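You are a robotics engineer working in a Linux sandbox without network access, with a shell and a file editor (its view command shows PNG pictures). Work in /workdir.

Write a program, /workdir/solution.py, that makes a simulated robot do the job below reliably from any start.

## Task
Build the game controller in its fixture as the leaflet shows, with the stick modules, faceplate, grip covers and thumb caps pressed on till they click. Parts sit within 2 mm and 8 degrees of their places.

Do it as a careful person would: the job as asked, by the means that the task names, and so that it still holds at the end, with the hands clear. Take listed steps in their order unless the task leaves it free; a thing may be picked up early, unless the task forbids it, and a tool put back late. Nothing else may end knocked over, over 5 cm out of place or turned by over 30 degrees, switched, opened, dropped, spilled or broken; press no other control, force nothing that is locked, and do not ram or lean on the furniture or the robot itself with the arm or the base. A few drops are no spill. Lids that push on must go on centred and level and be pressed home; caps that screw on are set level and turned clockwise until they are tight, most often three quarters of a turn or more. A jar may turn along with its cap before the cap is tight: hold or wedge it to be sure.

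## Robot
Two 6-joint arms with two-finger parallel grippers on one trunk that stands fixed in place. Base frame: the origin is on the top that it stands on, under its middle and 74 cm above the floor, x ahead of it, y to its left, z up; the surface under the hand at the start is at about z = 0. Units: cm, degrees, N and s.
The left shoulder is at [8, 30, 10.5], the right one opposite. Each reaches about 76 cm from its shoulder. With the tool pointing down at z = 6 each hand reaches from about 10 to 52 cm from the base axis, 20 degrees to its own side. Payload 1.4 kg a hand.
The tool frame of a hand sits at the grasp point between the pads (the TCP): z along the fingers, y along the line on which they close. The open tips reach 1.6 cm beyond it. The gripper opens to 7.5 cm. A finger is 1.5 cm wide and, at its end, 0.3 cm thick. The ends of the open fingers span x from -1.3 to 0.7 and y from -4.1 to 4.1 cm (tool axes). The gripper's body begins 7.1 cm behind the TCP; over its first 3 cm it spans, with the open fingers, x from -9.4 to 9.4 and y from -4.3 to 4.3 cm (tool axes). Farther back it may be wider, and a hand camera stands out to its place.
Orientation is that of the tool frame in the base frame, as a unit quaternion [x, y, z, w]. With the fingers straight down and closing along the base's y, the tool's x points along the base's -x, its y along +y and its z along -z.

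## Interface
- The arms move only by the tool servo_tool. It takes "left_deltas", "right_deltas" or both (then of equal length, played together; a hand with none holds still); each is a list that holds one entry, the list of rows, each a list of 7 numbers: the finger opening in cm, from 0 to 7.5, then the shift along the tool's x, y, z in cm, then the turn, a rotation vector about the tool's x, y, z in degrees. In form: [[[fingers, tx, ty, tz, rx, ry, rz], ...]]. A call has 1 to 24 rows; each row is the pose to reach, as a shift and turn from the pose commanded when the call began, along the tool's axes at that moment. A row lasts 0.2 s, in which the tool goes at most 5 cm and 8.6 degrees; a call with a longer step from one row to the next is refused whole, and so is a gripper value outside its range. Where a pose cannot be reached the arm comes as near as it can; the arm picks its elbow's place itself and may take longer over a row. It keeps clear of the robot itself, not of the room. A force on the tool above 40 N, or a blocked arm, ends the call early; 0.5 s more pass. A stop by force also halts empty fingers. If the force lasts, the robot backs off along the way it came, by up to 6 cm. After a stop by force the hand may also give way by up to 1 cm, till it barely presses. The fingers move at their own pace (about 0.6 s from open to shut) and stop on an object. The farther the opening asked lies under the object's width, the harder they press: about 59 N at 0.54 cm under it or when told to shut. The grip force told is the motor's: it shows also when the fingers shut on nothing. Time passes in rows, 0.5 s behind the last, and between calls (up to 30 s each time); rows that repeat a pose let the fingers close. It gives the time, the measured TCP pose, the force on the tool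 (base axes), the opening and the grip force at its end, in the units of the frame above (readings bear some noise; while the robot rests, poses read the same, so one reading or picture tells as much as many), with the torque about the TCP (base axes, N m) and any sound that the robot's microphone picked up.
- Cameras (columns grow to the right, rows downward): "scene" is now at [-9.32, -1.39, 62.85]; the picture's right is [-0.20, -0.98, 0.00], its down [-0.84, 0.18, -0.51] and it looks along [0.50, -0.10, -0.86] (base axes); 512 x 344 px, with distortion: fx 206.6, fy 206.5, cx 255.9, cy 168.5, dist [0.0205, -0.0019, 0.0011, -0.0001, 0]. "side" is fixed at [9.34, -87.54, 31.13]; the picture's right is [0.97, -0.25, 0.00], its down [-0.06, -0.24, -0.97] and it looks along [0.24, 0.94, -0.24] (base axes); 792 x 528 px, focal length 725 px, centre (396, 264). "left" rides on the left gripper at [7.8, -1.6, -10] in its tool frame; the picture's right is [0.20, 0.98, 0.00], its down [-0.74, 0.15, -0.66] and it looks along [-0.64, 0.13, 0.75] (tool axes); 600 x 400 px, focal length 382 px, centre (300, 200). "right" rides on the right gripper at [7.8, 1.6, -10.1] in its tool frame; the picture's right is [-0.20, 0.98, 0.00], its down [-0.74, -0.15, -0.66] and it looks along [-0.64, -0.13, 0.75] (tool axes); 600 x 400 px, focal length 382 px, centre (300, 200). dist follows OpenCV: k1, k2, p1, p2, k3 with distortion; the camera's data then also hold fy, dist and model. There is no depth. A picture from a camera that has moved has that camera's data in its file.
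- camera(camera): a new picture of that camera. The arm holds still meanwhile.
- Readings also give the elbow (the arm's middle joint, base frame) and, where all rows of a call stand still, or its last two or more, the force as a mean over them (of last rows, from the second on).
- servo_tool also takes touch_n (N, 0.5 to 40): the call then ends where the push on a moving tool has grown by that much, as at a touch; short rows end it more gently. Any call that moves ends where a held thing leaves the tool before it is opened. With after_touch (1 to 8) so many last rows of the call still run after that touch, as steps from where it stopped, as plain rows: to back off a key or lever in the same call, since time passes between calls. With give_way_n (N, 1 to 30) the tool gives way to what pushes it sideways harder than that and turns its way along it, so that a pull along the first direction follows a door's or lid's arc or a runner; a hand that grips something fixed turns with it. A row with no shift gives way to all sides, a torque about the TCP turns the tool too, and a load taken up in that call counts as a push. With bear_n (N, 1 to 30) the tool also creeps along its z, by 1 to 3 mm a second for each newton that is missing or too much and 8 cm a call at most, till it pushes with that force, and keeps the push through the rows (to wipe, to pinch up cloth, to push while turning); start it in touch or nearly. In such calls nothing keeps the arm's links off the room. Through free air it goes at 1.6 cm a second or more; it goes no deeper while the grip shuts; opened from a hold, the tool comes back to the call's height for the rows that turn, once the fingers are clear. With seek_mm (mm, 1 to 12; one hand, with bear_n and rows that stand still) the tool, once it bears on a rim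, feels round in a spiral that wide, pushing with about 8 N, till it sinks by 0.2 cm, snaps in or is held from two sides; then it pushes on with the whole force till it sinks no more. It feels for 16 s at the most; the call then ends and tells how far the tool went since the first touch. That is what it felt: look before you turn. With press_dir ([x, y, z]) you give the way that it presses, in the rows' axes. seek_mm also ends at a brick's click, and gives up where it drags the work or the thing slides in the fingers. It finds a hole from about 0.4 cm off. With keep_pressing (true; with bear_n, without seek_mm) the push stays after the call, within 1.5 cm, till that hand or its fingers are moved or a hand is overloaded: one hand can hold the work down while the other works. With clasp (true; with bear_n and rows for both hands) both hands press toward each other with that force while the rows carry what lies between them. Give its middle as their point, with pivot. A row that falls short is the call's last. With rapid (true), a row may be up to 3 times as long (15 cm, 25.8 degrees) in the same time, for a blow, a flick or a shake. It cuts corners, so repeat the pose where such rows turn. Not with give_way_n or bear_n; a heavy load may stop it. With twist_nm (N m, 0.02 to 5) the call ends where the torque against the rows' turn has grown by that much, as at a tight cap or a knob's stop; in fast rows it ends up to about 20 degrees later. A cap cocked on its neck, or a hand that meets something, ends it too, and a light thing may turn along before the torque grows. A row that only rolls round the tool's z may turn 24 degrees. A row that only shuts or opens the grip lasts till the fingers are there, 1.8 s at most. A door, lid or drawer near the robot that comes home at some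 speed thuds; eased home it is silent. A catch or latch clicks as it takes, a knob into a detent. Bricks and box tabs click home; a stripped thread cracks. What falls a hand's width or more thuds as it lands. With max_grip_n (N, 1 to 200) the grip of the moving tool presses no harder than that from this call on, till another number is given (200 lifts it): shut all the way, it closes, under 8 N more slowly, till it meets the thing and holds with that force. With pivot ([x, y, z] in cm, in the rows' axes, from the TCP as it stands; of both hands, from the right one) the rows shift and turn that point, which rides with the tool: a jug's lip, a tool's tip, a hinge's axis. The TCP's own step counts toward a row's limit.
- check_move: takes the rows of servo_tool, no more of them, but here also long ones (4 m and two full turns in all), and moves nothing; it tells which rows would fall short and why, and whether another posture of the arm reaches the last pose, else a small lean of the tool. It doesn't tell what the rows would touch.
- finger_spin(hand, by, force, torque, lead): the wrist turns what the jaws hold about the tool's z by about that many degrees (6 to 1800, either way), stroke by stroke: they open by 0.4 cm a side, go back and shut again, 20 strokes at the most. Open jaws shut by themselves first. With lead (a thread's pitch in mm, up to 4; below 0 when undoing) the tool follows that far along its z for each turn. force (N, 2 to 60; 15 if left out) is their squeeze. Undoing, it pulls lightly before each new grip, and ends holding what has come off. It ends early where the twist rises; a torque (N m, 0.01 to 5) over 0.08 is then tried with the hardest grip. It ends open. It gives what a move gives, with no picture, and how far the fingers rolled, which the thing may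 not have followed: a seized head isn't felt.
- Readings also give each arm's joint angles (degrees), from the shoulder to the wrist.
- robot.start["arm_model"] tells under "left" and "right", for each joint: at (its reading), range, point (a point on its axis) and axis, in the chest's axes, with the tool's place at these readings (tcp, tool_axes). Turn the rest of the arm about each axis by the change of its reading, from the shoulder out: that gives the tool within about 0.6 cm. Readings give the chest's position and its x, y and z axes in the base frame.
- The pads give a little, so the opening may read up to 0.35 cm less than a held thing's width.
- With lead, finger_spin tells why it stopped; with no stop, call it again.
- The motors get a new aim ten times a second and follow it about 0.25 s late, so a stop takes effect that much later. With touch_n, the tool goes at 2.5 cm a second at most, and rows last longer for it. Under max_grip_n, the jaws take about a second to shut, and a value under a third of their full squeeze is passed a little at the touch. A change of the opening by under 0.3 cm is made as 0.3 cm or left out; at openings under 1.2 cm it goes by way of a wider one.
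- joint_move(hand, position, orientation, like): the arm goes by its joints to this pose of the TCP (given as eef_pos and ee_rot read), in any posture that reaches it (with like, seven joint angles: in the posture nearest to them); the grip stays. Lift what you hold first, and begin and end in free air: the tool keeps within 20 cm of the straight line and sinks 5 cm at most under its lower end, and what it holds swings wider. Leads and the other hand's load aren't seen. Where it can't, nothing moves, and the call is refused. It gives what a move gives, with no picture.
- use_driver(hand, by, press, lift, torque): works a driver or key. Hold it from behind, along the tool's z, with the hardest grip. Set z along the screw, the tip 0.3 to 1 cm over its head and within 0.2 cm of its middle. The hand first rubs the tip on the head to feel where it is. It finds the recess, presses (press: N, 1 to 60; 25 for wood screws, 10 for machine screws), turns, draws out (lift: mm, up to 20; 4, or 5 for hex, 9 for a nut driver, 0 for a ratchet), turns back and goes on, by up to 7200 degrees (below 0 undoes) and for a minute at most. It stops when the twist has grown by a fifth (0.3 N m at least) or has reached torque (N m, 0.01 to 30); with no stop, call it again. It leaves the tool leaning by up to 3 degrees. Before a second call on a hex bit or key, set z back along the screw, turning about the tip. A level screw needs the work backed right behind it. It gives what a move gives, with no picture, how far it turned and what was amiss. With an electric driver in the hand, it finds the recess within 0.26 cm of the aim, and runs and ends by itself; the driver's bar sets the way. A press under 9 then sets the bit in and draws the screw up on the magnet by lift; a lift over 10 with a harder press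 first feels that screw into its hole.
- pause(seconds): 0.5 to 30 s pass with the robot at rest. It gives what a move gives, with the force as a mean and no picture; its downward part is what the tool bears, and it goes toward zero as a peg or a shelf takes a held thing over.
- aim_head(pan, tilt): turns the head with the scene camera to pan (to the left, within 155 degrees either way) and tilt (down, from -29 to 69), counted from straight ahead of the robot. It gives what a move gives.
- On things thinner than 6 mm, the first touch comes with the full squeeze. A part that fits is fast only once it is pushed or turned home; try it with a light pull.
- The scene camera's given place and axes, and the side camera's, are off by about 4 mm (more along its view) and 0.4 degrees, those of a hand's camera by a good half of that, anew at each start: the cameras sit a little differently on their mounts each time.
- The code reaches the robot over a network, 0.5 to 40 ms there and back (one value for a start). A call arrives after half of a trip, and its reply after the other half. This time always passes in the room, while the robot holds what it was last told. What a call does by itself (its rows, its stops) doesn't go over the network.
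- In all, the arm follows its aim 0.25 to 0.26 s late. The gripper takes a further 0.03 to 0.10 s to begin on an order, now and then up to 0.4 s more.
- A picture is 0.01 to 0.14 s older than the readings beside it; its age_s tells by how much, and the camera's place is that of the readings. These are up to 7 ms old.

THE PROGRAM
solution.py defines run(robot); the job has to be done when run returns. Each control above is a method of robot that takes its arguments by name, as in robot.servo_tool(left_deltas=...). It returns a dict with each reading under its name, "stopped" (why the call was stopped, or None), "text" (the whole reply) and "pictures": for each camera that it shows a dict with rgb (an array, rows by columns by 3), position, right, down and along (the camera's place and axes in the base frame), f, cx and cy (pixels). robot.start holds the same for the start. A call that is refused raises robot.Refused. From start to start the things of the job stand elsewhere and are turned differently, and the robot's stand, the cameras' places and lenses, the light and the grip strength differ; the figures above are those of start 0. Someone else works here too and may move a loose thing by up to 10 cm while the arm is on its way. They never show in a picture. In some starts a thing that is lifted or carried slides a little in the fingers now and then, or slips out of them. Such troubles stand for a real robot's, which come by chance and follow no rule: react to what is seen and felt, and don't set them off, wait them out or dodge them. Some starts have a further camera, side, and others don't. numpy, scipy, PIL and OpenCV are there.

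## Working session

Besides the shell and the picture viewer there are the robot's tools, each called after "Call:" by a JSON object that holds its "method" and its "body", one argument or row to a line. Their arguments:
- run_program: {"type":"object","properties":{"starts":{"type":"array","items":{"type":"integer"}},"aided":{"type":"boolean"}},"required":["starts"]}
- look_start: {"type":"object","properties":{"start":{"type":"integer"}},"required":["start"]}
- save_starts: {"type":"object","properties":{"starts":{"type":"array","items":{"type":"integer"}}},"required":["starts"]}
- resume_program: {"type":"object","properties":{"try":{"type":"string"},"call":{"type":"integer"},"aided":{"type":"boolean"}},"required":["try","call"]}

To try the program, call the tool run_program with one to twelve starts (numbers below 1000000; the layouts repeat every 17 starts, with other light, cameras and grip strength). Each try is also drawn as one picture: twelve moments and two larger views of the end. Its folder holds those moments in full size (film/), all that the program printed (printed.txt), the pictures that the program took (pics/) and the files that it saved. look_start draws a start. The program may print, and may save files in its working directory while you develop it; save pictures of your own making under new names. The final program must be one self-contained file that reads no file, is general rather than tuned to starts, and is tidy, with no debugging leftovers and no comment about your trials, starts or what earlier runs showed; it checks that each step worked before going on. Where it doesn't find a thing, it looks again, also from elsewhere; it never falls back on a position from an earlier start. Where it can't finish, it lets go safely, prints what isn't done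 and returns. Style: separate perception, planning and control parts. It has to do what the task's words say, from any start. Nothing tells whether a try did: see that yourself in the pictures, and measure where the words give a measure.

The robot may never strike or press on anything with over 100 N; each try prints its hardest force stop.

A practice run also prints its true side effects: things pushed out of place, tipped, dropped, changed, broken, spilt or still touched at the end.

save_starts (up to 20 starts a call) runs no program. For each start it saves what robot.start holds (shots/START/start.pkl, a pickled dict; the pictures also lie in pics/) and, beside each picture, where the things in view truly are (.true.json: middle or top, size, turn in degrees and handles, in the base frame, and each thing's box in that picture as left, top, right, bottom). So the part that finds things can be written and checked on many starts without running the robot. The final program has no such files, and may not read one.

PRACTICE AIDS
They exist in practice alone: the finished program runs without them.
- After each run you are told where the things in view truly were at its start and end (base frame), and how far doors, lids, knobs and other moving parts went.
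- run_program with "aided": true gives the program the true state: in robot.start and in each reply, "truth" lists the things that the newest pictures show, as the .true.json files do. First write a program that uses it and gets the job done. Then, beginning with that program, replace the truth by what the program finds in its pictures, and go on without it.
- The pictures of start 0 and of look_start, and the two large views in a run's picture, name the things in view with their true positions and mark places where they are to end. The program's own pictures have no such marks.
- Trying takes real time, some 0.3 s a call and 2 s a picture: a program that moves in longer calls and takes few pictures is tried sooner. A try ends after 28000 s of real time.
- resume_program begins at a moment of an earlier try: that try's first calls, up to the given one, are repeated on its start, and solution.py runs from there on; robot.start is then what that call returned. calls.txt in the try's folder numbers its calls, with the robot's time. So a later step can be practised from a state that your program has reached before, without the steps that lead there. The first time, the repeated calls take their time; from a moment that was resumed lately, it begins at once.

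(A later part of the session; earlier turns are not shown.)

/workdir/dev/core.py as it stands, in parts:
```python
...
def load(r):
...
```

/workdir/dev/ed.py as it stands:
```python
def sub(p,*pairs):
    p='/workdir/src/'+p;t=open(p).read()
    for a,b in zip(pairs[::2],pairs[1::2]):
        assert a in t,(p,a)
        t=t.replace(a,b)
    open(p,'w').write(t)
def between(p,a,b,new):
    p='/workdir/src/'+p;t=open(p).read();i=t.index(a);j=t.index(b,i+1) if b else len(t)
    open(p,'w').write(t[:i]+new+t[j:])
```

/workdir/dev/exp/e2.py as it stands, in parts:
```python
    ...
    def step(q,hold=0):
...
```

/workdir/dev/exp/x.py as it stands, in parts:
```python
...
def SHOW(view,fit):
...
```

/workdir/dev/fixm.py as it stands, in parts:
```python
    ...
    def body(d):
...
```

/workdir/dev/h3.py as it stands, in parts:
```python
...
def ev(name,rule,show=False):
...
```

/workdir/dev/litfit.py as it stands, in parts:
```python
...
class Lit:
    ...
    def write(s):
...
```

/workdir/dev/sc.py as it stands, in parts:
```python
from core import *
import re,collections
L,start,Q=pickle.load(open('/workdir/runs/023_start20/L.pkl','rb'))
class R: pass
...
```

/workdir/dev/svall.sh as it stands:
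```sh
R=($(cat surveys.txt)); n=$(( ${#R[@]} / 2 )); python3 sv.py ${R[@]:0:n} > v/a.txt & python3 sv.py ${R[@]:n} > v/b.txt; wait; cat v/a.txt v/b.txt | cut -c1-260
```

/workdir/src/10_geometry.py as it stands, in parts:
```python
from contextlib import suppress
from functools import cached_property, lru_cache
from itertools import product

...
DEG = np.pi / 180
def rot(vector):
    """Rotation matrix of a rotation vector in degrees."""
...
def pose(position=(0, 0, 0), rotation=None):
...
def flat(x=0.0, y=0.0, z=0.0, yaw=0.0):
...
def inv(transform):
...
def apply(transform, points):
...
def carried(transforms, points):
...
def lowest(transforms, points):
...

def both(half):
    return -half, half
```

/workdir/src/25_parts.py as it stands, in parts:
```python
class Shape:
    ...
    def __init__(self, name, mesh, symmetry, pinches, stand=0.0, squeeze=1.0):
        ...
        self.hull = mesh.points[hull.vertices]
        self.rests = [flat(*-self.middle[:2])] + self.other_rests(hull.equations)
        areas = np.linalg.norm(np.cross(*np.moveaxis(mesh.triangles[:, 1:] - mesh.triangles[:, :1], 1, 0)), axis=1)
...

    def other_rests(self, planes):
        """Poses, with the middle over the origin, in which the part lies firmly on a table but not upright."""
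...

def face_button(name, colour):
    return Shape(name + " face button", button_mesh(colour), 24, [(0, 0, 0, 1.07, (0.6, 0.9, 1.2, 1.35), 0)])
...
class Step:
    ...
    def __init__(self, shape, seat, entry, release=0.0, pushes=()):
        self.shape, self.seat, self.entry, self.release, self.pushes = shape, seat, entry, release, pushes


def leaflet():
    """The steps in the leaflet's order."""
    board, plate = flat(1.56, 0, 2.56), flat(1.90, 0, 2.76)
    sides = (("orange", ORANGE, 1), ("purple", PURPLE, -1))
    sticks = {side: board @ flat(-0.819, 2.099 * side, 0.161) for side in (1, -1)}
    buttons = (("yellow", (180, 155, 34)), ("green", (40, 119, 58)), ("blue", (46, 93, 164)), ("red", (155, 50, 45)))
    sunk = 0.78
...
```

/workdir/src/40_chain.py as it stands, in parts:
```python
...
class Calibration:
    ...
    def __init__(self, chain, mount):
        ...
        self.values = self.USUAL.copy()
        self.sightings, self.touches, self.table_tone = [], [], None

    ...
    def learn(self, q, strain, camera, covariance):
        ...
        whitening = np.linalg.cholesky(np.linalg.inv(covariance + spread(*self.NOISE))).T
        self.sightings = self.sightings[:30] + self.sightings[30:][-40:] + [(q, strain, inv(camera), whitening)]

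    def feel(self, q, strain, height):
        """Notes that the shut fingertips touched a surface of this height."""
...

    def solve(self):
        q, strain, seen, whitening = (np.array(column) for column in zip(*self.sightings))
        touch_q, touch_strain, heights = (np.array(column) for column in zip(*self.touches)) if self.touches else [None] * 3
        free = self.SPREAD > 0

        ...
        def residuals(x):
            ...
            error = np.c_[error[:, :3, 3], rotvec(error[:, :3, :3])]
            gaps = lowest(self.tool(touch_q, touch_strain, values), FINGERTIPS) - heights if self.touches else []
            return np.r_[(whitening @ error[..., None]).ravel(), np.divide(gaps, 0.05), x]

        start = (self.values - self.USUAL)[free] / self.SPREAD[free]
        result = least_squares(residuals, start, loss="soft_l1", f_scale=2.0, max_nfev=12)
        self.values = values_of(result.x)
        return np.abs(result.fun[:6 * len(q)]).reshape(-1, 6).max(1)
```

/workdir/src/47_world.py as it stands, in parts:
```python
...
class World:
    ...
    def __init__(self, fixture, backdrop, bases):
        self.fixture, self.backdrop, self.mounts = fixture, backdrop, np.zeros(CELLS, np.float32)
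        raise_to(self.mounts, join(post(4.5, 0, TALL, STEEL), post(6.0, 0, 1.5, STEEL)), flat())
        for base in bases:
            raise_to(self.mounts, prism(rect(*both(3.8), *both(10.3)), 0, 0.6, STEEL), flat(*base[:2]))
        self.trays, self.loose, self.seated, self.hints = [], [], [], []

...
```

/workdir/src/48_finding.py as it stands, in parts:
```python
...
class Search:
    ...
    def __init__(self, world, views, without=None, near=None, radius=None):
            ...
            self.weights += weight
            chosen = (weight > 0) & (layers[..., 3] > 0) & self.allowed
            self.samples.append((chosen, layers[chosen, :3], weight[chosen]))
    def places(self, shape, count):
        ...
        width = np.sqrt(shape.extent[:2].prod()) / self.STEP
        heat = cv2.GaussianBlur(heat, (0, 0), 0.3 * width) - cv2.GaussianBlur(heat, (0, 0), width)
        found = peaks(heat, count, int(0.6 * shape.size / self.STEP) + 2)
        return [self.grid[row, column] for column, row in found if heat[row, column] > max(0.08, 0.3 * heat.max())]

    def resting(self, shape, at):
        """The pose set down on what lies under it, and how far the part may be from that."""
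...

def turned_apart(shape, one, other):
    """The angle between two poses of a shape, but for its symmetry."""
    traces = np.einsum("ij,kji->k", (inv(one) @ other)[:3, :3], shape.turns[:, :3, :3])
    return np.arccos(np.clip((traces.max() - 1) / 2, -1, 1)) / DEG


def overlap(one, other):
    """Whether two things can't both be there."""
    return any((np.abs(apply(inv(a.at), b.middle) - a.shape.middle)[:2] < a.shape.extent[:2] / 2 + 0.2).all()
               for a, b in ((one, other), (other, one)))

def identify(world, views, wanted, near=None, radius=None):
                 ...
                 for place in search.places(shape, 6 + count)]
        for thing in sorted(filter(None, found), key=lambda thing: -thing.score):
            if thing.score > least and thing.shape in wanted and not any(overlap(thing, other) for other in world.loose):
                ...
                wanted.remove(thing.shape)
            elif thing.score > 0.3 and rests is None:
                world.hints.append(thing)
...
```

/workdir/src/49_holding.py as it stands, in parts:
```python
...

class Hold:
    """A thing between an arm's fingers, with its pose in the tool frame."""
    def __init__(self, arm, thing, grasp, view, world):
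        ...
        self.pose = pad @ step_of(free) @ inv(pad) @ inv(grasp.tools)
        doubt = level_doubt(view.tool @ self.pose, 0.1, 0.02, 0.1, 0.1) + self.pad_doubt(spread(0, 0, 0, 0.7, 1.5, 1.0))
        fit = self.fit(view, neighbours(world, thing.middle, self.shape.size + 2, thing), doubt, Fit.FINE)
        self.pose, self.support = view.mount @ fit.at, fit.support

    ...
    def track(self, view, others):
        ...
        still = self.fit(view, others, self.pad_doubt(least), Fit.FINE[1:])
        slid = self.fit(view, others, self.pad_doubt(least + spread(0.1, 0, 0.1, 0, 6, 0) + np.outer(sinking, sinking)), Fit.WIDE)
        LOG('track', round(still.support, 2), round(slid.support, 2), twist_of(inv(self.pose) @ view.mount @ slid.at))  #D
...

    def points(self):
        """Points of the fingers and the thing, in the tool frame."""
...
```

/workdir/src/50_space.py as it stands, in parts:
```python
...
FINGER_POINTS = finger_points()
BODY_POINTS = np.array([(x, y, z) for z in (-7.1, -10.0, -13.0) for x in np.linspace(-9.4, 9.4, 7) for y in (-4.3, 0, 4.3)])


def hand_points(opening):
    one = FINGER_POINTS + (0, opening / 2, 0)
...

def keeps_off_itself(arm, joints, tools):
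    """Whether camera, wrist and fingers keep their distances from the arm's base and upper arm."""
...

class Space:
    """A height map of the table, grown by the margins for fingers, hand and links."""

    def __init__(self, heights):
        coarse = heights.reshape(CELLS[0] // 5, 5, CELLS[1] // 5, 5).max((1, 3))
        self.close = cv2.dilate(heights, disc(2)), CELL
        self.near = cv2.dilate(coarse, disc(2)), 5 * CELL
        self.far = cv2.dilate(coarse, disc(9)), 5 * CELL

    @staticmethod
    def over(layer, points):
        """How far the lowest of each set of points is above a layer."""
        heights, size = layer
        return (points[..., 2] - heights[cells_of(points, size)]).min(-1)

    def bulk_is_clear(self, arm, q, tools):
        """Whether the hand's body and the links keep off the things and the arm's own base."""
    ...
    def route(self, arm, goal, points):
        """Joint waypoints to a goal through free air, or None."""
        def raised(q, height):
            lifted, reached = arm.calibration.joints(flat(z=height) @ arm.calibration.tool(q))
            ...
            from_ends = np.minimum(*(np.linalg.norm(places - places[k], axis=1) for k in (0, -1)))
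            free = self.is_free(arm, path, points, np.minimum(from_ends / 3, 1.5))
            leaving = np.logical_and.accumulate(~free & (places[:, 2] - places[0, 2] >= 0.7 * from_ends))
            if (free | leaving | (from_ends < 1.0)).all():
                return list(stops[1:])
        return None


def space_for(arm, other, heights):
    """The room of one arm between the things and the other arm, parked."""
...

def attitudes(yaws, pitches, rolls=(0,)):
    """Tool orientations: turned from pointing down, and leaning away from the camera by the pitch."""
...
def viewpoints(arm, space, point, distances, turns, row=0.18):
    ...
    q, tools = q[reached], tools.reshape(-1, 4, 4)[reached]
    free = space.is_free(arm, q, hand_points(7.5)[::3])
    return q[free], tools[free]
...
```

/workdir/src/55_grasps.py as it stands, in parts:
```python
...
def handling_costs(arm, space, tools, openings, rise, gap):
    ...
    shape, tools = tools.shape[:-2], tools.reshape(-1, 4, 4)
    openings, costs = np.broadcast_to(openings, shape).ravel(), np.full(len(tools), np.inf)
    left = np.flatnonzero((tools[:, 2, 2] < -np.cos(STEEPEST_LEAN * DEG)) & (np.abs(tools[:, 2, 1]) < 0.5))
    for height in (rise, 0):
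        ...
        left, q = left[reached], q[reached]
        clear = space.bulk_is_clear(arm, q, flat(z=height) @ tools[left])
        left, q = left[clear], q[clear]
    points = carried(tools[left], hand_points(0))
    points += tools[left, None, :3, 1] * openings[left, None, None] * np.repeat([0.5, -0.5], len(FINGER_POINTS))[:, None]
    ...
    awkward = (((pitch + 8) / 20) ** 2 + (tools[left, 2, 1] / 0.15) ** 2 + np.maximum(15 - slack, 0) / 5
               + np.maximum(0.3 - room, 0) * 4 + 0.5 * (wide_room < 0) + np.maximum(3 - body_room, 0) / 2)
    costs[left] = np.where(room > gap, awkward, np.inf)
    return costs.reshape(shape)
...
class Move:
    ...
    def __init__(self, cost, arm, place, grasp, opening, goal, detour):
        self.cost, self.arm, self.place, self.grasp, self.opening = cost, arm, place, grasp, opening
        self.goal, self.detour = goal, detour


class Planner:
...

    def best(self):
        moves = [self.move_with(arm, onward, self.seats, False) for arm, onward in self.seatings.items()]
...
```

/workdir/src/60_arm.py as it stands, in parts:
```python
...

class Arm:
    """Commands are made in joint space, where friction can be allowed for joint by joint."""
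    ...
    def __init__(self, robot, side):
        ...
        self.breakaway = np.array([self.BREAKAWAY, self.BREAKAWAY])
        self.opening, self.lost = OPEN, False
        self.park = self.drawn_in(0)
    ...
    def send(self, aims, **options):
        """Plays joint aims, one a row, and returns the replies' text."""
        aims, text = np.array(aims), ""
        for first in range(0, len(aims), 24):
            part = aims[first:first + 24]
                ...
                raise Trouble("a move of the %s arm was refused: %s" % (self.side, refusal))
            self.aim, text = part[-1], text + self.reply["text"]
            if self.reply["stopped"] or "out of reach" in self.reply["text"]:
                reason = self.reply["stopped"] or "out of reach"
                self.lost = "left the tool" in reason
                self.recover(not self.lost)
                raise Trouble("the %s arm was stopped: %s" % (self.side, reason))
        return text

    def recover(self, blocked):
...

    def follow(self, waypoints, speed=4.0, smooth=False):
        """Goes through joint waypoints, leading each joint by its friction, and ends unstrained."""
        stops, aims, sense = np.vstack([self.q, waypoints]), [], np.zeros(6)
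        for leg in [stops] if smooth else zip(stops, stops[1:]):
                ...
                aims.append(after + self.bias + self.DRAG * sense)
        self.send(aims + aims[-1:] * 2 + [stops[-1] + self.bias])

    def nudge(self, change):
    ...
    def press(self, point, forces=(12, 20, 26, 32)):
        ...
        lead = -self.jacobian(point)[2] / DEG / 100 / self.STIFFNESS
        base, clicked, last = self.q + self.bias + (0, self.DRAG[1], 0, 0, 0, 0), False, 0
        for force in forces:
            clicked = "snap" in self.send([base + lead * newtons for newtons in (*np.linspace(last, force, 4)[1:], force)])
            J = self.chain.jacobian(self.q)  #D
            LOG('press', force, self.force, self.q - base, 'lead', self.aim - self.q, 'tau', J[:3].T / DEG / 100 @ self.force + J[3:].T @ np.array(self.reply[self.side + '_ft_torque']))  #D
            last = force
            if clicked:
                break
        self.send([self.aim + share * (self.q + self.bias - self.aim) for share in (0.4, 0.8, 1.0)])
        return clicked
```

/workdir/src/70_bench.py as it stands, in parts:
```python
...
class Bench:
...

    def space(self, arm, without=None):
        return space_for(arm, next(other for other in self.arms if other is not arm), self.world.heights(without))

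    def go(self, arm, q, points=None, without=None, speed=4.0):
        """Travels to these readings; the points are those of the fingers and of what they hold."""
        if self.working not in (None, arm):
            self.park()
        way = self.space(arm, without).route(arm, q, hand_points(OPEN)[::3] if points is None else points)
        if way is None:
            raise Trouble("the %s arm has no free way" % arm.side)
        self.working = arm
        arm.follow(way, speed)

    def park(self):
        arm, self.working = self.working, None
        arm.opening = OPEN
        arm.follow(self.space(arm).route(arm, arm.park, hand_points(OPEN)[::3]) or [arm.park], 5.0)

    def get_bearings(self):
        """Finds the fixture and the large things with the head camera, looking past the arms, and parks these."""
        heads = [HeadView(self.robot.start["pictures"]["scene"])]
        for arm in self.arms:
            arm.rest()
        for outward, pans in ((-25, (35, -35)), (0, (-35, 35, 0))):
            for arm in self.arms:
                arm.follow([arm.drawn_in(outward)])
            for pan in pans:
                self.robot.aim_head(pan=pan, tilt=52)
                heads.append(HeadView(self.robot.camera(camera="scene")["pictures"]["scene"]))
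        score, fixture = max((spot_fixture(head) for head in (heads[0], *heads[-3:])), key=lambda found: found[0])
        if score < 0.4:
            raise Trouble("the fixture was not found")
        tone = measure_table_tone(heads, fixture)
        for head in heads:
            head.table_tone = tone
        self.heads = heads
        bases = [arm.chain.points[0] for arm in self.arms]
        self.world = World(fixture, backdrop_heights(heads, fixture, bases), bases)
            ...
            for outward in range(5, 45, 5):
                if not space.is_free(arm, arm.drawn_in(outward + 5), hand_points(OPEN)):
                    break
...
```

View /workdir/dev/v/s.png

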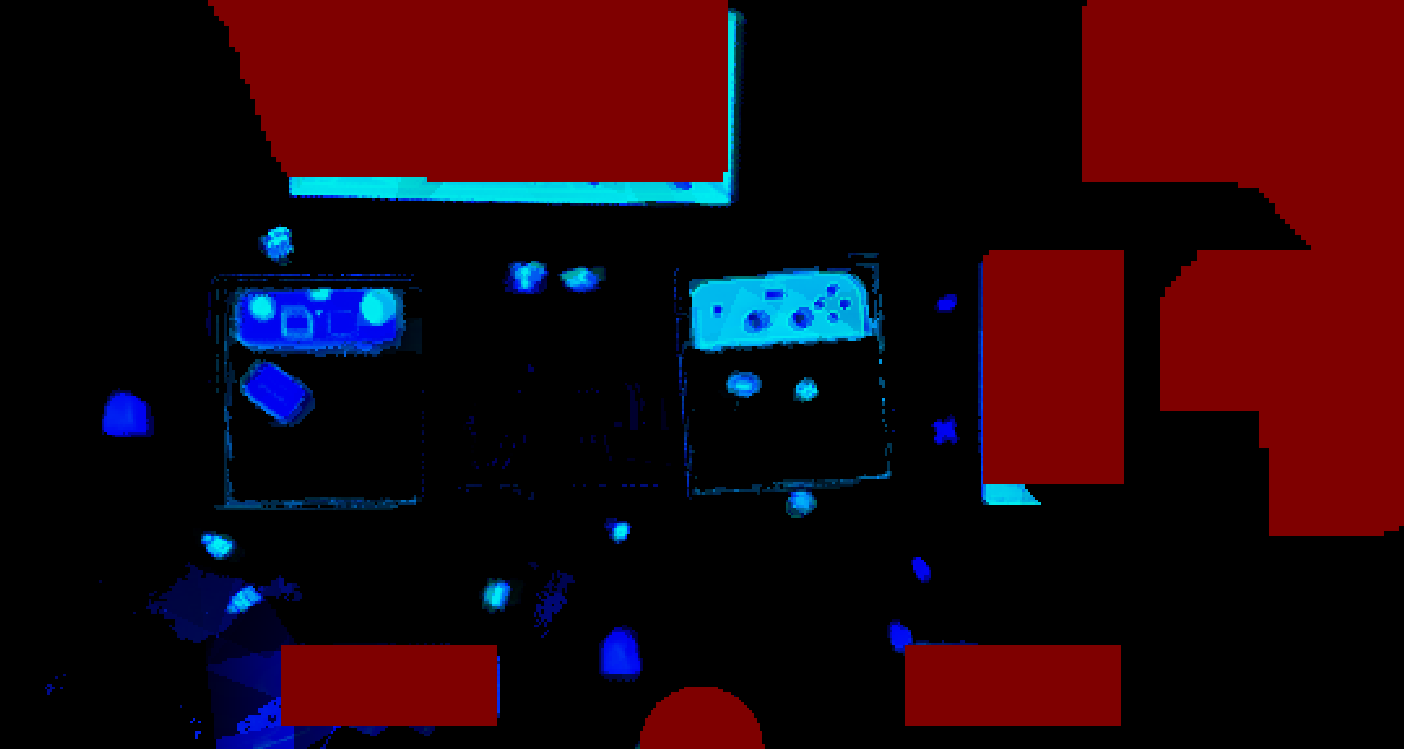

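```bash
cd /workdir/dev; python3 - <<'E'
from ed import *
sub('48_finding.py',
"chosen = (weight > 0) & (layers[..., 3] > 0) & self.allowed","chosen = (weight > 0) & (layers[..., 3] > 0)",
"""        heat = cv2.GaussianBlur(heat, (0, 0), 0.3 * width) - cv2.GaussianBlur(heat, (0, 0), width)
""","""        heat = cv2.morphologyEx(cv2.GaussianBlur(heat, (0, 0), 0.3 * width), cv2.MORPH_TOPHAT, disc(int(width) + 3))
        heat = (heat - cv2.GaussianBlur(heat, (0, 0), width)) * self.allowed
""",
"if heat[row, column] > max(0.08, 0.3 * heat.max())]","if heat[row, column] > max(0.06, 0.25 * heat.max())]",
"""    return any((np.abs(apply(inv(a.at), b.middle) - a.shape.middle)[:2] < a.shape.extent[:2] / 2 + 0.2).all()
""","""    return any((np.abs(apply(inv(a.at), b.middle) - a.shape.middle) < a.shape.extent / 2 + 0.2 + 1.5 * np.abs(a.at[2, :3])).all()
""")
E
bash svall.sh
```

```text
016_start25 2 20s orst0.70 rumo0.67 rumo0.65 cebu0.53 MISSING [] []
017_start19 2 16s rumo0.69 dipa0.69 rumo0.66 orst0.64 MISSING [] []
018_start32 2 12s rumo0.68 MISSING [] []
019_start23 2 22s orst0.69 rumo0.60 shbu0.57 [rumble mo 0.64 (19,24) dyaw3 tilt90] MISSING [] []
022_start20 2 15s orst0.69 rumo0.67 dipa0.64 MISSING [] []
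022_start21 2 13s cibo0.69 MISSING [] []
```

```bash
cd /workdir/dev; for r in 022_start20 022_start21; do awk '/=====/{printf "\n%s %s:",$3,substr($4,1,5)} /LOWERED/{gsub(/[\[\]]/," ");printf " L(%s %s z%s)",$3,$4,$5} /PUSHED/{printf " P%s",$3} /heard/{printf " snap"} /CHECK/{gsub(/[\[\]]/," ");printf " C%s z%s",$3,$6}' ../runs/$r/log.txt | cut -c1-110 | paste - - ; done; cat > n1.py <<'E'
from core import *
S=[s for r in sys.argv[1:] for s in pickle.load(open(f'/workdir/runs/{r}/D.pkl','rb'))['sends']]
import collections;print(collections.Counter(s['kind'] for s in S))
N=[s for s in S if s['kind']=='nudge'];bias=np.array([0.0, -0.1, -0.2, 0.1, 0.0, 0.0])
want=np.array([s['aims'][-1]-s['q0']-bias for s in N]);got=np.array([s['q1']-s['q0'] for s in N]);pull=np.array([s['aims'][0]-s['q0']-bias for s in N])
for j in range(6):
    o=[]
    for lo,hi in((0,1e-6),(1e-6,.08),(.08,.2),(.2,.5),(.5,2)):
        k=(np.abs(want[:,j])>=lo)&(np.abs(want[:,j])<hi);e=(got-want)[k,j]*np.where(want[k,j]<0,-1,1)
        o.append('n%d %+.2f sd%.2f stuck%.0f%%'%(k.sum(),e.mean(),e.std(),100*(np.abs(got[k,j])<.03).mean()) if k.sum() else '-')
    print(j+1,' | '.join(o),np.percentile([s['brk'][:,j] for s in N],[5,50,95]))
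E
python3 n1.py 022_start20 022_start21
```

```text
	0 rumbl: L(-0.06 0.06 z0.14) C0.74 z0.04
1 rumbl: L(-0.02 -0.03 z0.06) C0.75 z-0.02	2 batte: L(-0.04 0.03 z0.38) L(0.06 0.01 z0.27) C0.93 z0.04
3 shoul: L(-0.07 0.02 z0.49) C0.78 z-0.08	4 shoul: L(-0.03 -0. z0.06) C0.71 z-0.04
5 circu: L(-0.03 0.04 z0.47) C0.86 z0.05	6 orang: L(-0.03 0.03 z0.15) snap C0.6 z0.05
7 purpl: L(0.01 -0.05 z0.1) snap C0.78 z0.02	8 left: L(-0.03 0.05 z0.18) snap C0.67 z0.04
9 right: L(-0.03 -0.03 z0.16) snap C0.73 z0.01	10 facep: L(-0.03 0.02 z0.12) snap C0.88 z0.04
11 yello: L(0.06 0. z0.71) C0.85 z0.05	12 green: L(-0.08 -0.05 z1.38) L(-0.02 0.01 z0.47) C0.85 z0.07
13 blue: L(-0.04 0.02 z1.05) C0.86 z0.08	14 red:
15 centr: L(-0.02 -0.03 z0.34) C0.78 z-0.08	16 direc: L(-0.04 0.05 z0.21) C0.8 z-0.03
17 orang: L(-0.04 0.07 z-0.01) C0.77 z-0.03 snap PTrue C0.83 z-0.1	18 purpl: L(0.02 -0.01 z-0.19) C0.62 z-0.12 snap PTrue C0.76 z-0.09
	0 rumbl: L(-0.08 0.03 z0.17) C0.75 z0.09
1 rumbl: L(-0.03 0.02 z0.23) C0.76 z0.06	2 batte: L(-0.04 0.03 z0.28) C0.93 z0.08
3 shoul: L(-0.08 0.08 z-0.15) C0.77 z-0.03	4 shoul: L(-0.02 -0.05 z0.47) C0.51 z-0.06
5 circu: L(-0.03 0.03 z0.4) C0.85 z0.06	6 orang: L(-0.04 0.07 z0.16) snap C0.65 z-0.02
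7 purpl: L(-0.02 -0.1 z0.14) snap C0.7 z0.05	8 left: L(-0.06 0.03 z0.17) snap C0.36 z0.03
9 right: L(-0.02 0.05 z0.1) snap C0.97 z-0.03	10 facep: L(-0.01 0.06 z0.12) snap C0.89 z-0.
11 yello: L(0.01 0.01 z1.19) L(0.02 0. z1.18) L(0.04 -0.01 z0.98) C0.88 z0.11	12 green: L(-0. 0.14 z1.5) L(-2.17 0.56 z0.26) C0.46 z-0.22
13 blue: L(-3.86 1.34 z1.24) L(-2.04 0.82 z1.7) L(-1.84 0.77 z1.2) L(0.08 0.32 z0.52) C0.34 z-0.18	14 red: L(-0.06 0.02 z0.76) C0.89 z0.
15 centr:	16 direc: L(-0.02 0.06 z0.17) C0.96 z0.17
17 orang: L(-0.02 0.07 z0.02) C0.83 z0.04 snap PTrue C0.81 z-0.09	18 purpl: L(-0.07 0.06 z0.59) C0.8 z0.16 snap PTrue C0.78 z0.01
Counter({'nudge': 734, 'follow': 557, 'dip': 198, 'set_fingers': 175, 'press': 41})
1 n689 -0.01 sd0.06 stuck47% | - | n6 +0.09 sd0.15 stuck0% | n34 +0.01 sd0.14 stuck3% | n5 +0.07 sd0.12 stuck0% [0.681 0.85  1.033]
2 n290 -0.00 sd0.03 stuck78% | n32 +0.00 sd0.10 stuck56% | n209 -0.02 sd0.14 stuck35% | n168 +0.01 sd0.28 stuck18% | n35 +0.36 sd0.50 stuck3% [1.454 1.908 2.669]
3 n660 +0.01 sd0.09 stuck73% | - | n25 -0.01 sd0.18 stuck36% | n32 -0.05 sd0.35 stuck31% | n17 +0.02 sd0.37 stuck6% [1.316 1.454 1.825]
4 n595 -0.01 sd0.07 stuck68% | n5 +0.01 sd0.08 stuck60% | n50 -0.02 sd0.11 stuck16% | n66 -0.03 sd0.14 stuck8% | n18 -0.04 sd0.14 stuck0% [0.732 1.005 1.396]
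5 n201 +0.00 sd0.04 stuck75% | n9 -0.00 sd0.08 stuck22% | n198 -0.01 sd0.08 stuck11% | n281 -0.01 sd0.09 stuck0% | n45 +0.01 sd0.09 stuck0% [0.86  1.177 1.685]
6 n178 -0.00 sd0.03 stuck86% | n26 +0.01 sd0.09 stuck54% | n213 -0.00 sd0.09 stuck18% | n215 -0.01 sd0.10 stuck1% | n102 +0.03 sd0.11 stuck0% [0.713 0.92  1.264]
```

```bash
cd /workdir/dev; cat >> h3.py <<'E'
print()
def mk2(a,b,t,veto,idx):
    def rule(s,L,C):
        g=C[:,0]-s+a*C[:,1]-b*C[:,3];g[C[:,1]<veto]=-9;g[[k for k in range(3) if k not in idx]]=-9;j=g.argmax();return j if g[j]>t else None
    return rule
for a,t in((.15,.1),(.15,.13),(.3,.13)):
  for veto in(-.2,-.35):
    ev(str((a,t,veto)),mk2(a,.005,t,veto,(0,2)))
ev('x',mk2(.15,.005,.1,-.35,(0,2)),True)
E
python3 h3.py | tail -17
python3 - <<'E'
from ed import *
sub('10_geometry.py',"from itertools import product","from itertools import islice, product","from contextlib import suppress","import re\nfrom contextlib import suppress",
"def both(half):",'''def distances(points, a, b):
    """Distances of points from the line segment between two others."""
    share = np.clip(((points - a) * (b - a)).sum(-1) / ((b - a) ** 2).sum(-1), 0, 1)
    return np.linalg.norm(points - a - share[..., None] * (b - a), axis=-1)


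def both(half):''')
between('25_parts.py',"    def other_rests(","def face_button(",'''    def lying(self, ups):
        """Poses on a table, with the middle over the origin, that turn these directions upward, without repeats."""
        chosen, poses = [np.array([0.0, 0.0, 1.0])], []
        for up in ups:
            if (self.turns[:, :3, :3] @ up @ np.transpose(chosen)).max() < (0.995 if self.size > 10 else 0.96):
                turn = pose(rotation=Rotation.align_vectors([(0, 0, 1)], [up])[0].as_matrix())
                poses.append(flat(*-apply(turn, self.middle)[:2], -lowest(turn, self.hull)) @ turn)
                chosen.append(up)
        return poses

    def firm_ups(self, planes):
        """The directions that point up when the part lies firmly on a plane of its hull, unlike each other."""
        depths = -(planes[:, :3] @ self.middle + planes[:, 3])
        ups = [np.array([0.0, 0.0, 1.0])]
        for depth, up in zip(np.sort(depths), -planes[np.argsort(depths), :3]):
            firm = (planes[:, :3] @ (self.middle - depth * up) + planes[:, 3] < 1e-4).all()
            if firm and (self.turns[:, :3, :3] @ up @ np.transpose(ups)).max() < 0.9 and depth < depths.min() + 1.2:
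                ups.append(up)
        return ups

    @cached_property
    def tumbles(self):
        """Poses in which the part may lean on something."""
        tilts = (8, 17, 28) if self.size > 10 else (20, 45, 68, 90, 115, 140, 165)
        return self.rests[:1] + self.lying([rot((0, 0, side)) @ rot((0, tilt, 0))[:, 2] for tilt in tilts for side in range(0, 360, 30)])


''')
sub('25_parts.py',"self.other_rests(hull.equations)","self.lying(self.firm_ups(hull.equations))",
"""        self.shape, self.seat, self.entry, self.release, self.pushes = shape, seat, entry, release, pushes
""",'''        self.shape, self.seat, self.entry, self.release, self.pushes = shape, seat, entry, release, pushes

    def holds(self, at):
        """Whether a pose in the fixture's frame is in the seat, or waits there to be pushed home."""
        off = inv(self.seat) @ at
        shift = apply(off, self.shape.middle) - self.shape.middle
        return (np.hypot(*shift[:2]) < 0.2 and -0.3 < shift[2] < (self.entry + 0.1 if self.pushes else 0.25)
                and turned_apart(self.shape, np.eye(4), off) < (12 if self.pushes else 8))
''')
between('40_chain.py',"    def feel(","    def solve(","")
sub('40_chain.py',"self.sightings, self.touches, self.table_tone = [], [], None","self.sightings, self.table_tone = [], None",
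"        touch_q, touch_strain, heights = (np.array(column) for column in zip(*self.touches)) if self.touches else [None] * 3\n","",
"            gaps = lowest(self.tool(touch_q, touch_strain, values), FINGERTIPS) - heights if self.touches else []\n","",
".ravel(), np.divide(gaps, 0.05), x]",".ravel(), x]",
"self.sightings = self.sightings[:30] + self.sightings[30:][-40:] + [(q, strain, inv(camera), whitening)]","self.sightings.append((q, strain, inv(camera), whitening))",
"""        result = least_squares(residuals, start, loss="soft_l1", f_scale=2.0, max_nfev=12)
        self.values = values_of(result.x)
        return np.abs(result.fun[:6 * len(q)]).reshape(-1, 6).max(1)
""","""        self.values = values_of(least_squares(residuals, start, loss="soft_l1", f_scale=2.0, max_nfev=12).x)
""")
sub('47_world.py',"post(4.5, 0, TALL, STEEL)","post(2.0, 0, TALL, STEEL)","self.trays, self.loose, self.seated, self.hints = [], [], [], []","self.trays, self.stands, self.loose, self.seated, self.hints = [], [], [], [], []")
# ---- finding
between('48_finding.py',"    def resting(","def turned_apart(",'''    def resting(self, shape, at, firmly=True):
        """The pose set down on what lies under it, and how far the part may be from that."""
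        under = self.floors[cells_of(apply(at, np.vstack([shape.hull, (shape.hull + shape.middle) / 2])))]
        at = flat(z=np.median(under) + shape.stand * firmly - lowest(at, shape.hull)) @ at
        if not firmly:
            return at, level_doubt(at, 0.5, 0.5, 12, 10)
        if shape.stand:
            return at, level_doubt(at, 0.5, 0.6, 3, 8)
        return at, level_doubt(at, 0.5, *((0.05, 0.3) if np.ptp(under) < 0.1 else (0.3, 12)), 8)

    def assess(self, shape, expected, doubt, views):
        """The thing that results from fitting a shape near a pose."""
        middle = apply(expected, shape.middle)
        others = neighbours(self.world, middle, shape.size + 2, self.without)
        at = locate(views[:1], shape.mesh, expected, doubt, others, Fit.ROUGH if shape.size > 4 else Fit.FINE)[0]
        at, doubt, fits = locate(views, shape.mesh, expected, doubt, others, at=at)
        scores = [fit.support + Patch(view, self.fresh[view], shape, middle).match(view.camera @ fit.at, False)[0]
                  for view, fit in zip(views, fits)]
        return Thing(shape, at, doubt, np.mean(scores) / 2)

    def recognise(self, shape, place, rests, firmly=True):
        """The likeliest thing of this shape at a place, lying in one of these ways."""
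        views = best_views(self.views, place + 0.4 * (shape.hull - shape.middle) @ np.diag([1, 1, 0]), 3)
        if not views:
            return Thing(shape, flat(*place[:2]) @ rests[0])
        patch, options = Patch(views[0], self.fresh[views[0]], shape, place), []
        for rest in rests:
            period = 360 // len(shape.turns) if abs(rest[2, 2]) > 0.999 else 360
            for yaw in range(0, period, 8 if shape.size > 10 else 15):
                options.append(patch.match(self.resting(shape, flat(*place[:2], 0, yaw) @ rest, firmly)[0]))
        options.sort(key=lambda option: -option[0])
        chosen = [options[0][1]]
        for score, at in options:
            if score > max(0.25, options[0][0] - 0.2) and all(turned_apart(shape, at, other) > 35 - shape.size for other in chosen):
                chosen.append(at)
        things = [self.assess(shape, *self.resting(shape, at, firmly), views) for at in chosen[:min(3 + len(rests), 12)]]
        return max(things, key=lambda thing: thing.score + 0.06 * (tilt_of(thing.at) < 30))

    def examine(self, shape, place):
        """The likeliest thing of this shape at a place, however it lies."""
        thing = self.recognise(shape, place, shape.rests)
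        if thing.score < 0.68:
            leaning = self.recognise(shape, place, shape.tumbles, False)
            if leaning.score > thing.score + 0.08:
                return leaning
        return thing


''')
between('48_finding.py',"def turned_apart(","def overlap(","")
sub('25_parts.py',"def face_button(",'''def turned_apart(shape, one, other):
    """The angle between two poses of a shape, but for its symmetry."""
    if shape.round:
        return tilt_of(inv(one) @ other)
    traces = np.einsum("ij,kji->k", (inv(one) @ other)[:3, :3], shape.turns[:, :3, :3])
    return np.arccos(np.clip((traces.max() - 1) / 2, -1, 1)) / DEG


def face_button(''')
sub('48_finding.py',"sorted(filter(None, found), key","sorted(found, key","elif thing.score > 0.3 and rests is None:","elif thing.score > 0.15 and rests is None:")
# ---- holding
sub('49_holding.py',"class Hold:",'''def paint_shares(view, shape, mesh, poses, others):
    """For poses of a mesh in the camera's frame: the pixels that show it, and how like the shape's paints all pixels look."""
    x0, y0, x1, y1 = window = view.window(np.vstack([apply(at, mesh.points) for at in poses]), 2)
    if x1 <= x0 or y1 <= y0:
        raise Trouble("the %s is out of sight" % shape.name)
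    drawings = (Drawing(view, [(mesh, at)] + in_camera(view, others), window, view.up) for at in poses)
    masks = [(drawing.owners[drawing.face] == 0) & ~view.hidden[y0:y1, x0:x1] for drawing in drawings]
    return masks, np.max([likeness(view.tones[y0:y1, x0:x1], paint) for paint in shape.paints], 0)


class Hold:''',
"""level_doubt(view.tool @ self.pose, 0.1, 0.02, 0.1, 0.1)""","""level_doubt(view.tool @ self.pose, 0.15, 0.02, 0.1, 0.1)""",
"""doubt, Fit.FINE)
        self.pose, self.support = view.mount @ fit.at, fit.support""","""doubt, Fit.ROUGH)
        self.pose = self.first_pose = view.mount @ fit.at
        self.support = fit.support""")
between('49_holding.py',"        slid = self.fit(view, others","    def points(",'''        doubt, best = self.pad_doubt(least + spread(0.1, 0, 0.1, 0, 6, 0) + np.outer(sinking, sinking)), 0.12
        for slid in [self.fit(view, others, doubt, stages) for stages in (Fit.FINE, Fit.WIDE)]:
            (old, new), like = paint_shares(view, self.shape, self.mesh, (still.at, slid.at), others)
            paint = ((like - 0.5) * (new * 1.0 - old)).sum() / max((new != old).sum(), 20)
            slide = twist_of(inv(still.at) @ slid.at)
            gain = slid.support - still.support + 0.15 * paint - 0.005 * slide @ np.linalg.solve(doubt, slide)
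            if gain > best and paint > -0.3:
                self.pose, best = view.mount @ slid.at, gain
                LOG('SLID', round(still.support, 2), round(slid.support, 2), round(paint, 2), slide)  #D
        self.support = still.support + best * (best > 0.12)
        LOG('track', round(still.support, 2))  #D
        moved = twist_of(pose(-PAD_SPOT) @ self.pose @ inv(self.first_pose) @ pose(PAD_SPOT))
        if np.linalg.norm(moved[:3]) > 0.8 or abs(moved[4]) > 25:
            raise Trouble("the %s has slid too far in the fingers" % self.shape.name)

''')
open('/workdir/src/49_holding.py','a').write('''

def sight_in_seat(view, world, thing, step):
    """The thing as it lies in a step's seat by this picture, with a score that tells if it is there at all."""
    fixture = sight_fixture(view, world, [(thing.shape.mesh, thing.at)])
    others = [(world.assembly(), fixture)]
    turns = step.seat @ thing.shape.turns
    seat = turns[np.argmax(np.einsum("kij,ij->k", turns[:, :3, :3], (inv(world.fixture) @ thing.at)[:3, :3]))]
    fit = Fit(view, thing.shape.mesh, inv(view.camera) @ fixture @ seat, spread(0.04, 0.04, 0.3, 2, 2, 3), in_camera(view, others), Fit.ROUGH)
    (shown,), like = paint_shares(view, thing.shape, thing.shape.mesh, [fit.at], others)
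    paint = like[shown].sum() / max(shown.sum(), 50)
    SHOW(view, fit)  #D
    LOG('CHECK', round(fit.support, 2), round(paint, 2), twist_of(inv(inv(view.camera) @ fixture @ seat) @ fit.at))  #D
    return Thing(thing.shape, world.fixture @ inv(fixture) @ view.camera @ fit.at, fit.covariance, fit.support * min(paint / 0.6, 1.0))
''')
# ---- space
between('50_space.py',"def keeps_off_itself(","    @staticmethod",'''class Space:
    """One arm's room: the table's height map, grown by margins for fingers, hand and links, and the robot's body."""

    def __init__(self, arm, other, heights):
        coarse = heights.reshape(CELLS[0] // 5, 5, CELLS[1] // 5, 5).max((1, 3))
        self.close = cv2.dilate(heights, disc(2)), CELL
        self.near = cv2.dilate(coarse, disc(2)), COARSE
        self.far = cv2.dilate(coarse, disc(9)), COARSE
        tool, joints, _ = other.chain.forward(other.park)
        spine = np.vstack([joints[0] * (1, 1, 0), joints[1:4], tool[:3, 3]])
        self.arm, self.capsules = arm, [(np.zeros(3), np.array([0, 0, TALL]), 2.0), *zip(spine, spine[1:], (5, 5, 5, 11))]

''')
between('50_space.py',"    def bulk_is_clear(","        def raised(",'''    def gaps(self, q, tools):
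        """Roughly how far the arm keeps from the robot's body; far below zero if its bulk meets the things."""
        read, joints, _ = self.arm.chain.forward(q)
        links = np.concatenate([joints[..., 2:, :], (joints[..., 1:3, :] + joints[..., 2:4, :]) / 2], -2)
        balls = np.vstack([HAND_BALLS, np.r_[self.arm.calibration.mount[:3, 3] - (0.3, 0, 1), 2.1]])
        hand, (base, shoulder, elbow) = carried(read, balls[:, :3]), (joints[..., k:k + 1, :] for k in range(3))
        gaps = [distances(hand, a, b) - radius - balls[:, 3] for a, b, radius in
                [(base * (1, 1, 0), shoulder, 4.6), (shoulder, elbow, 4.7)] + self.capsules]
        gaps += [distances(links, a, b) - radius - 4.0 for a, b, radius in self.capsules]
        clear = (self.over(self.near, carried(tools, BODY_POINTS)) > 1.0) & (self.over(self.far, links) > 5.0)
        return np.where(clear, np.concatenate(gaps, -1).min(-1), -TALL)

    def is_free(self, q, points, margin=1.2):
        """Whether the arm, with these points in its hand, has room to travel at these readings."""
        tools = self.arm.calibration.tool(q)
        points = carried(tools, points)
        room = np.minimum(self.over(self.near, points), points[..., 2].min(-1) - PART_HEIGHT)
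        return (room > margin) & (self.gaps(q, tools) > 2 * margin - 1)

    def routes(self, goal, points):
        """Ways to a goal through free air, as joint waypoints, the plainest first."""
        arm = self.arm

''')
sub('50_space.py',"self.is_free(arm, path,","self.is_free(path,","""            leaving = np.logical_and.accumulate(~free & (places[:, 2] - places[0, 2] >= 0.7 * from_ends))
            if (free | leaving | (from_ends < 1.0)).all():
                return list(stops[1:])
        return None
""","""            leaving = np.logical_and.accumulate(~free & (places[:, 2] - places[0, 2] >= 0.7 * from_ends))
            if (free | leaving | (from_ends < 1.0)).all():
                yield list(stops[1:])
""","space.is_free(arm, q,","space.is_free(q,",
"def hand_points(","""HAND_BALLS = np.array([(x, y, -6.6, 1.1) for x in (-7, 0) for y in (-6.8, 6.8)] + [(0, 0, 0, 2.9), (-4.5, 0, -17, 3.6)])


def hand_points(""","(-4.3, 0, 4.3)])\n\n\nHAND","(-4.3, 0, 4.3)])\nHAND")
between('50_space.py',"def space_for(","def attitudes(","")
sub('55_grasps.py',"""        clear = space.bulk_is_clear(arm, q, flat(z=height) @ tools[left])
        left, q = left[clear], q[clear]
""","""        gaps[left] = np.minimum(gaps[left], space.gaps(q, flat(z=height) @ tools[left]))
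        left, q = left[gaps[left] > 0], q[gaps[left] > 0]
""","""    openings, costs = np.broadcast_to(openings, shape).ravel(), np.full(len(tools), np.inf)
""","""    openings = np.broadcast_to(openings, shape).ravel()
    costs, gaps = np.full((2, len(tools)), np.inf)
""","+ np.maximum(3 - body_room, 0) / 2)","+ np.maximum(3 - body_room, 0) / 2\n               + np.maximum(4.5 - gaps[left], 0))",
'''    coarse = heights.reshape(CELLS[0] // 5, 5, CELLS[1] // 5, 5).max((1, 3))
    room = disc''','''    for mesh, at in world.stands:
        raise_to(heights, mesh, at)
    coarse = heights.reshape(CELLS[0] // 5, 5, CELLS[1] // 5, 5).max((1, 3))
    room = disc''',
"""    def best(self):""",'''    def handiest_arm(self):
        """The arm that will most likely take the thing."""
        def awkwardness(arm):
            direct = self.move_with(arm, self.seatings[arm], self.seats, False).cost
            reach = np.linalg.norm(self.thing.middle - arm.chain.points[0])
            return min(direct, self.picks[arm][0].min() + 2 * self.DETOUR, 100 + abs(reach - 35))

        return min(self.spaces, key=awkwardness)

    def rule_out(self, move):
        """Drops the picks that turn an arm's hand about as this move does."""
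        tools = self.places[:, None] @ self.grasps.tools
        self.picks[move.arm][0][np.einsum("...ij,ij->...", tools[..., :3, :3], move.tool[:3, :3]) > 2.94] = np.inf

    def best(self):''',
"""        self.goal, self.detour = goal, detour
""","""        self.goal, self.detour, self.tool = goal, detour, place @ grasp.tools
""")
# ---- arm
sub('60_arm.py',"self.opening, self.lost = OPEN, False","self.opening, self.lost, self.clicks = OPEN, False, 0",
'''        """Plays joint aims, one a row, and returns the replies' text."""
        aims, text = np.array(aims), ""
''','''        """Plays joint aims, one a row, and counts the clicks that are heard."""
        aims = np.array(aims)
''',"""            self.aim, text = part[-1], text + self.reply["text"]
            if self.reply["stopped"] or "out of reach" in self.reply["text"]:
""","""            self.aim, self.clicks = part[-1], self.clicks + self.reply["text"].count("snap")
            if self.reply["stopped"] or len(part) in short_rows(self.reply):
""","""reason))
        return text
""","""reason))
""",
'''    def follow(self, waypoints, speed=4.0, smooth=False):
        """Goes through joint waypoints, leading each joint by its friction, and ends unstrained."""
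''','''    def aims_along(self, waypoints, speed, smooth=False):
        """Aims that go through joint waypoints, leading each joint by its friction, and end unstrained."""
''',"""        self.send(aims + aims[-1:] * 2 + [stops[-1] + self.bias])
""",'''        return np.array(aims + aims[-1:] * 2 + [stops[-1] + self.bias])

    def follow(self, waypoints, speed=4.0, smooth=False):
        self.send(self.aims_along(waypoints, speed, smooth))

    def would_miss(self, waypoints, then=()):
        """Which of 24 aims, along these waypoints and then at some more, the robot says it would not reach."""
        aims = self.aims_along(waypoints, 2.0)
        aims = np.vstack([aims[np.linspace(0, len(aims) - 2, 25 - len(then)).astype(int)[1:]], *then])
        try:
            return short_rows(self.robot.check_move(**{self.side + "_deltas": [self.rows(aims)]}))
        except self.robot.Refused:
            return []

    def has_leeway(self, tool):
        """Whether the robot lets the hand come down to a pose, and be nudged there, without meeting its body."""
        above, there = self.calibration.joints(np.array([flat(z=3.0) @ tool, tool]))[0]
        pulls = [q + self.BREAKAWAY * (0, up, out, out, 0, 0) for q in (above, there) for up, out in product((-1, 1), repeat=2)]
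        return max(self.would_miss([np.r_[above[0], self.park[1:5], above[5]], above], pulls), default=0) <= 24 - len(pulls)
''',
"class Arm:",'''def short_rows(reply):
    """The numbers of the rows that a reply tells to be out of reach."""
    listed = re.search(r"row ([\\d, ]+)\\(row", reply["text"])
    return [int(number) for number in listed[1].split(",")] if listed else []


class Arm:''',
"""self.BREAKAWAY * (0, up""","""self.BREAKAWAY * (0, up""",
"""        base, clicked, last = self.q + self.bias + (0, self.DRAG[1], 0, 0, 0, 0), False, 0
        for force in forces:
            clicked = "snap" in self.send([base + lead * newtons for newtons in (*np.linspace(last, force, 4)[1:], force)])
""","""        base, clicks = self.q + self.bias + (0, self.DRAG[1], 0, 0, 0, 0), self.clicks
        for last, force in zip((0, *forces), forces):
            self.send([base + lead * newtons for newtons in (*np.linspace(last, force, 4)[1:], force)])
""","""            J = self.chain.jacobian(self.q)  #D
            LOG('press', force, self.force, self.q - base, 'lead', self.aim - self.q, 'tau', J[:3].T / DEG / 100 @ self.force + J[3:].T @ np.array(self.reply[self.side + '_ft_torque']))  #D
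            last = force
            if clicked:
""","""            LOG('press', force, self.force)  #D
            if self.clicks > clicks:
""","        return clicked","        return self.clicks > clicks")
between('70_bench.py',"    def space(","    def get_bearings(",'''    def space(self, arm, without=None):
        return Space(arm, next(other for other in self.arms if other is not arm), self.world.heights(without))

    def take_turn(self, arm):
        if self.working not in (None, arm):
            self.park()

    def travel(self, arm, q, points, without, speed):
        for way in islice(self.space(arm, without).routes(q, points), 5):
            missed = arm.would_miss(way)
            if not missed:
                self.working = arm
                return arm.follow(way, speed)
            LOG('would miss', missed)  #D
            if 24 in missed:
                break
        raise Trouble("the %s arm has no free way" % arm.side)

    def go(self, arm, q, points=hand_points(OPEN)[::3], without=None, speed=4.0):
        """Travels to these readings; the points are those of the fingers and of what they hold."""
        self.take_turn(arm)
        self.travel(arm, q, points, without, speed)

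    def park(self):
        arm = self.working
        for _ in range(3):
            arm.opening = OPEN
            try:
                self.travel(arm, arm.park, hand_points(OPEN)[::3], None, 5.0)
                self.working = None
                return
            except Trouble:
                arm.recover(True)
        raise Trouble("the %s arm can't be parked" % arm.side)

''')
sub('70_bench.py',"space.is_free(arm, arm.drawn_in","space.is_free(arm.drawn_in","        self.heads = heads\n","        self.heads = heads  #D\n")
E
```

```text
(0.15, 0.1, -0.2) FP 0.006 miss 0.20 tilt 0.15
(0.15, 0.1, -0.35) FP 0.011 miss 0.18 tilt 0.14
(0.15, 0.13, -0.2) FP 0.006 miss 0.21 tilt 0.16
(0.15, 0.13, -0.35) FP 0.011 miss 0.19 tilt 0.15
(0.3, 0.13, -0.2) FP 0.006 miss 0.21 tilt 0.15
(0.3, 0.13, -0.35) FP 0.006 miss 0.19 tilt 0.14
x FP 0.011 miss 0.18 tilt 0.14
   board 10 [0. 0. 0.] [0. 0. 1.]
   button 23 [0. 0. 0.] [0.09 0.07 0.96]
   cap 17 [0.06 0.   0.06] [0.41 0.26 0.94]
   cover 19 [0.   0.   0.16] [0.05 0.11 0.95]
   face 44 [0.02 0.02 0.23] [0.32 0.35 0.83]
   faceplate 10 [0. 0. 0.] [0.1  0.05 0.95]
   module 18 [0. 0. 0.] [0.   0.   0.94]
   motor 19 [0. 0. 0.] [0.05 0.05 0.95]
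   pack 10 [0. 0. 0.] [0. 0. 1.]
   pad 10 [0. 0. 0.] [0.6 0.  1. ]
```

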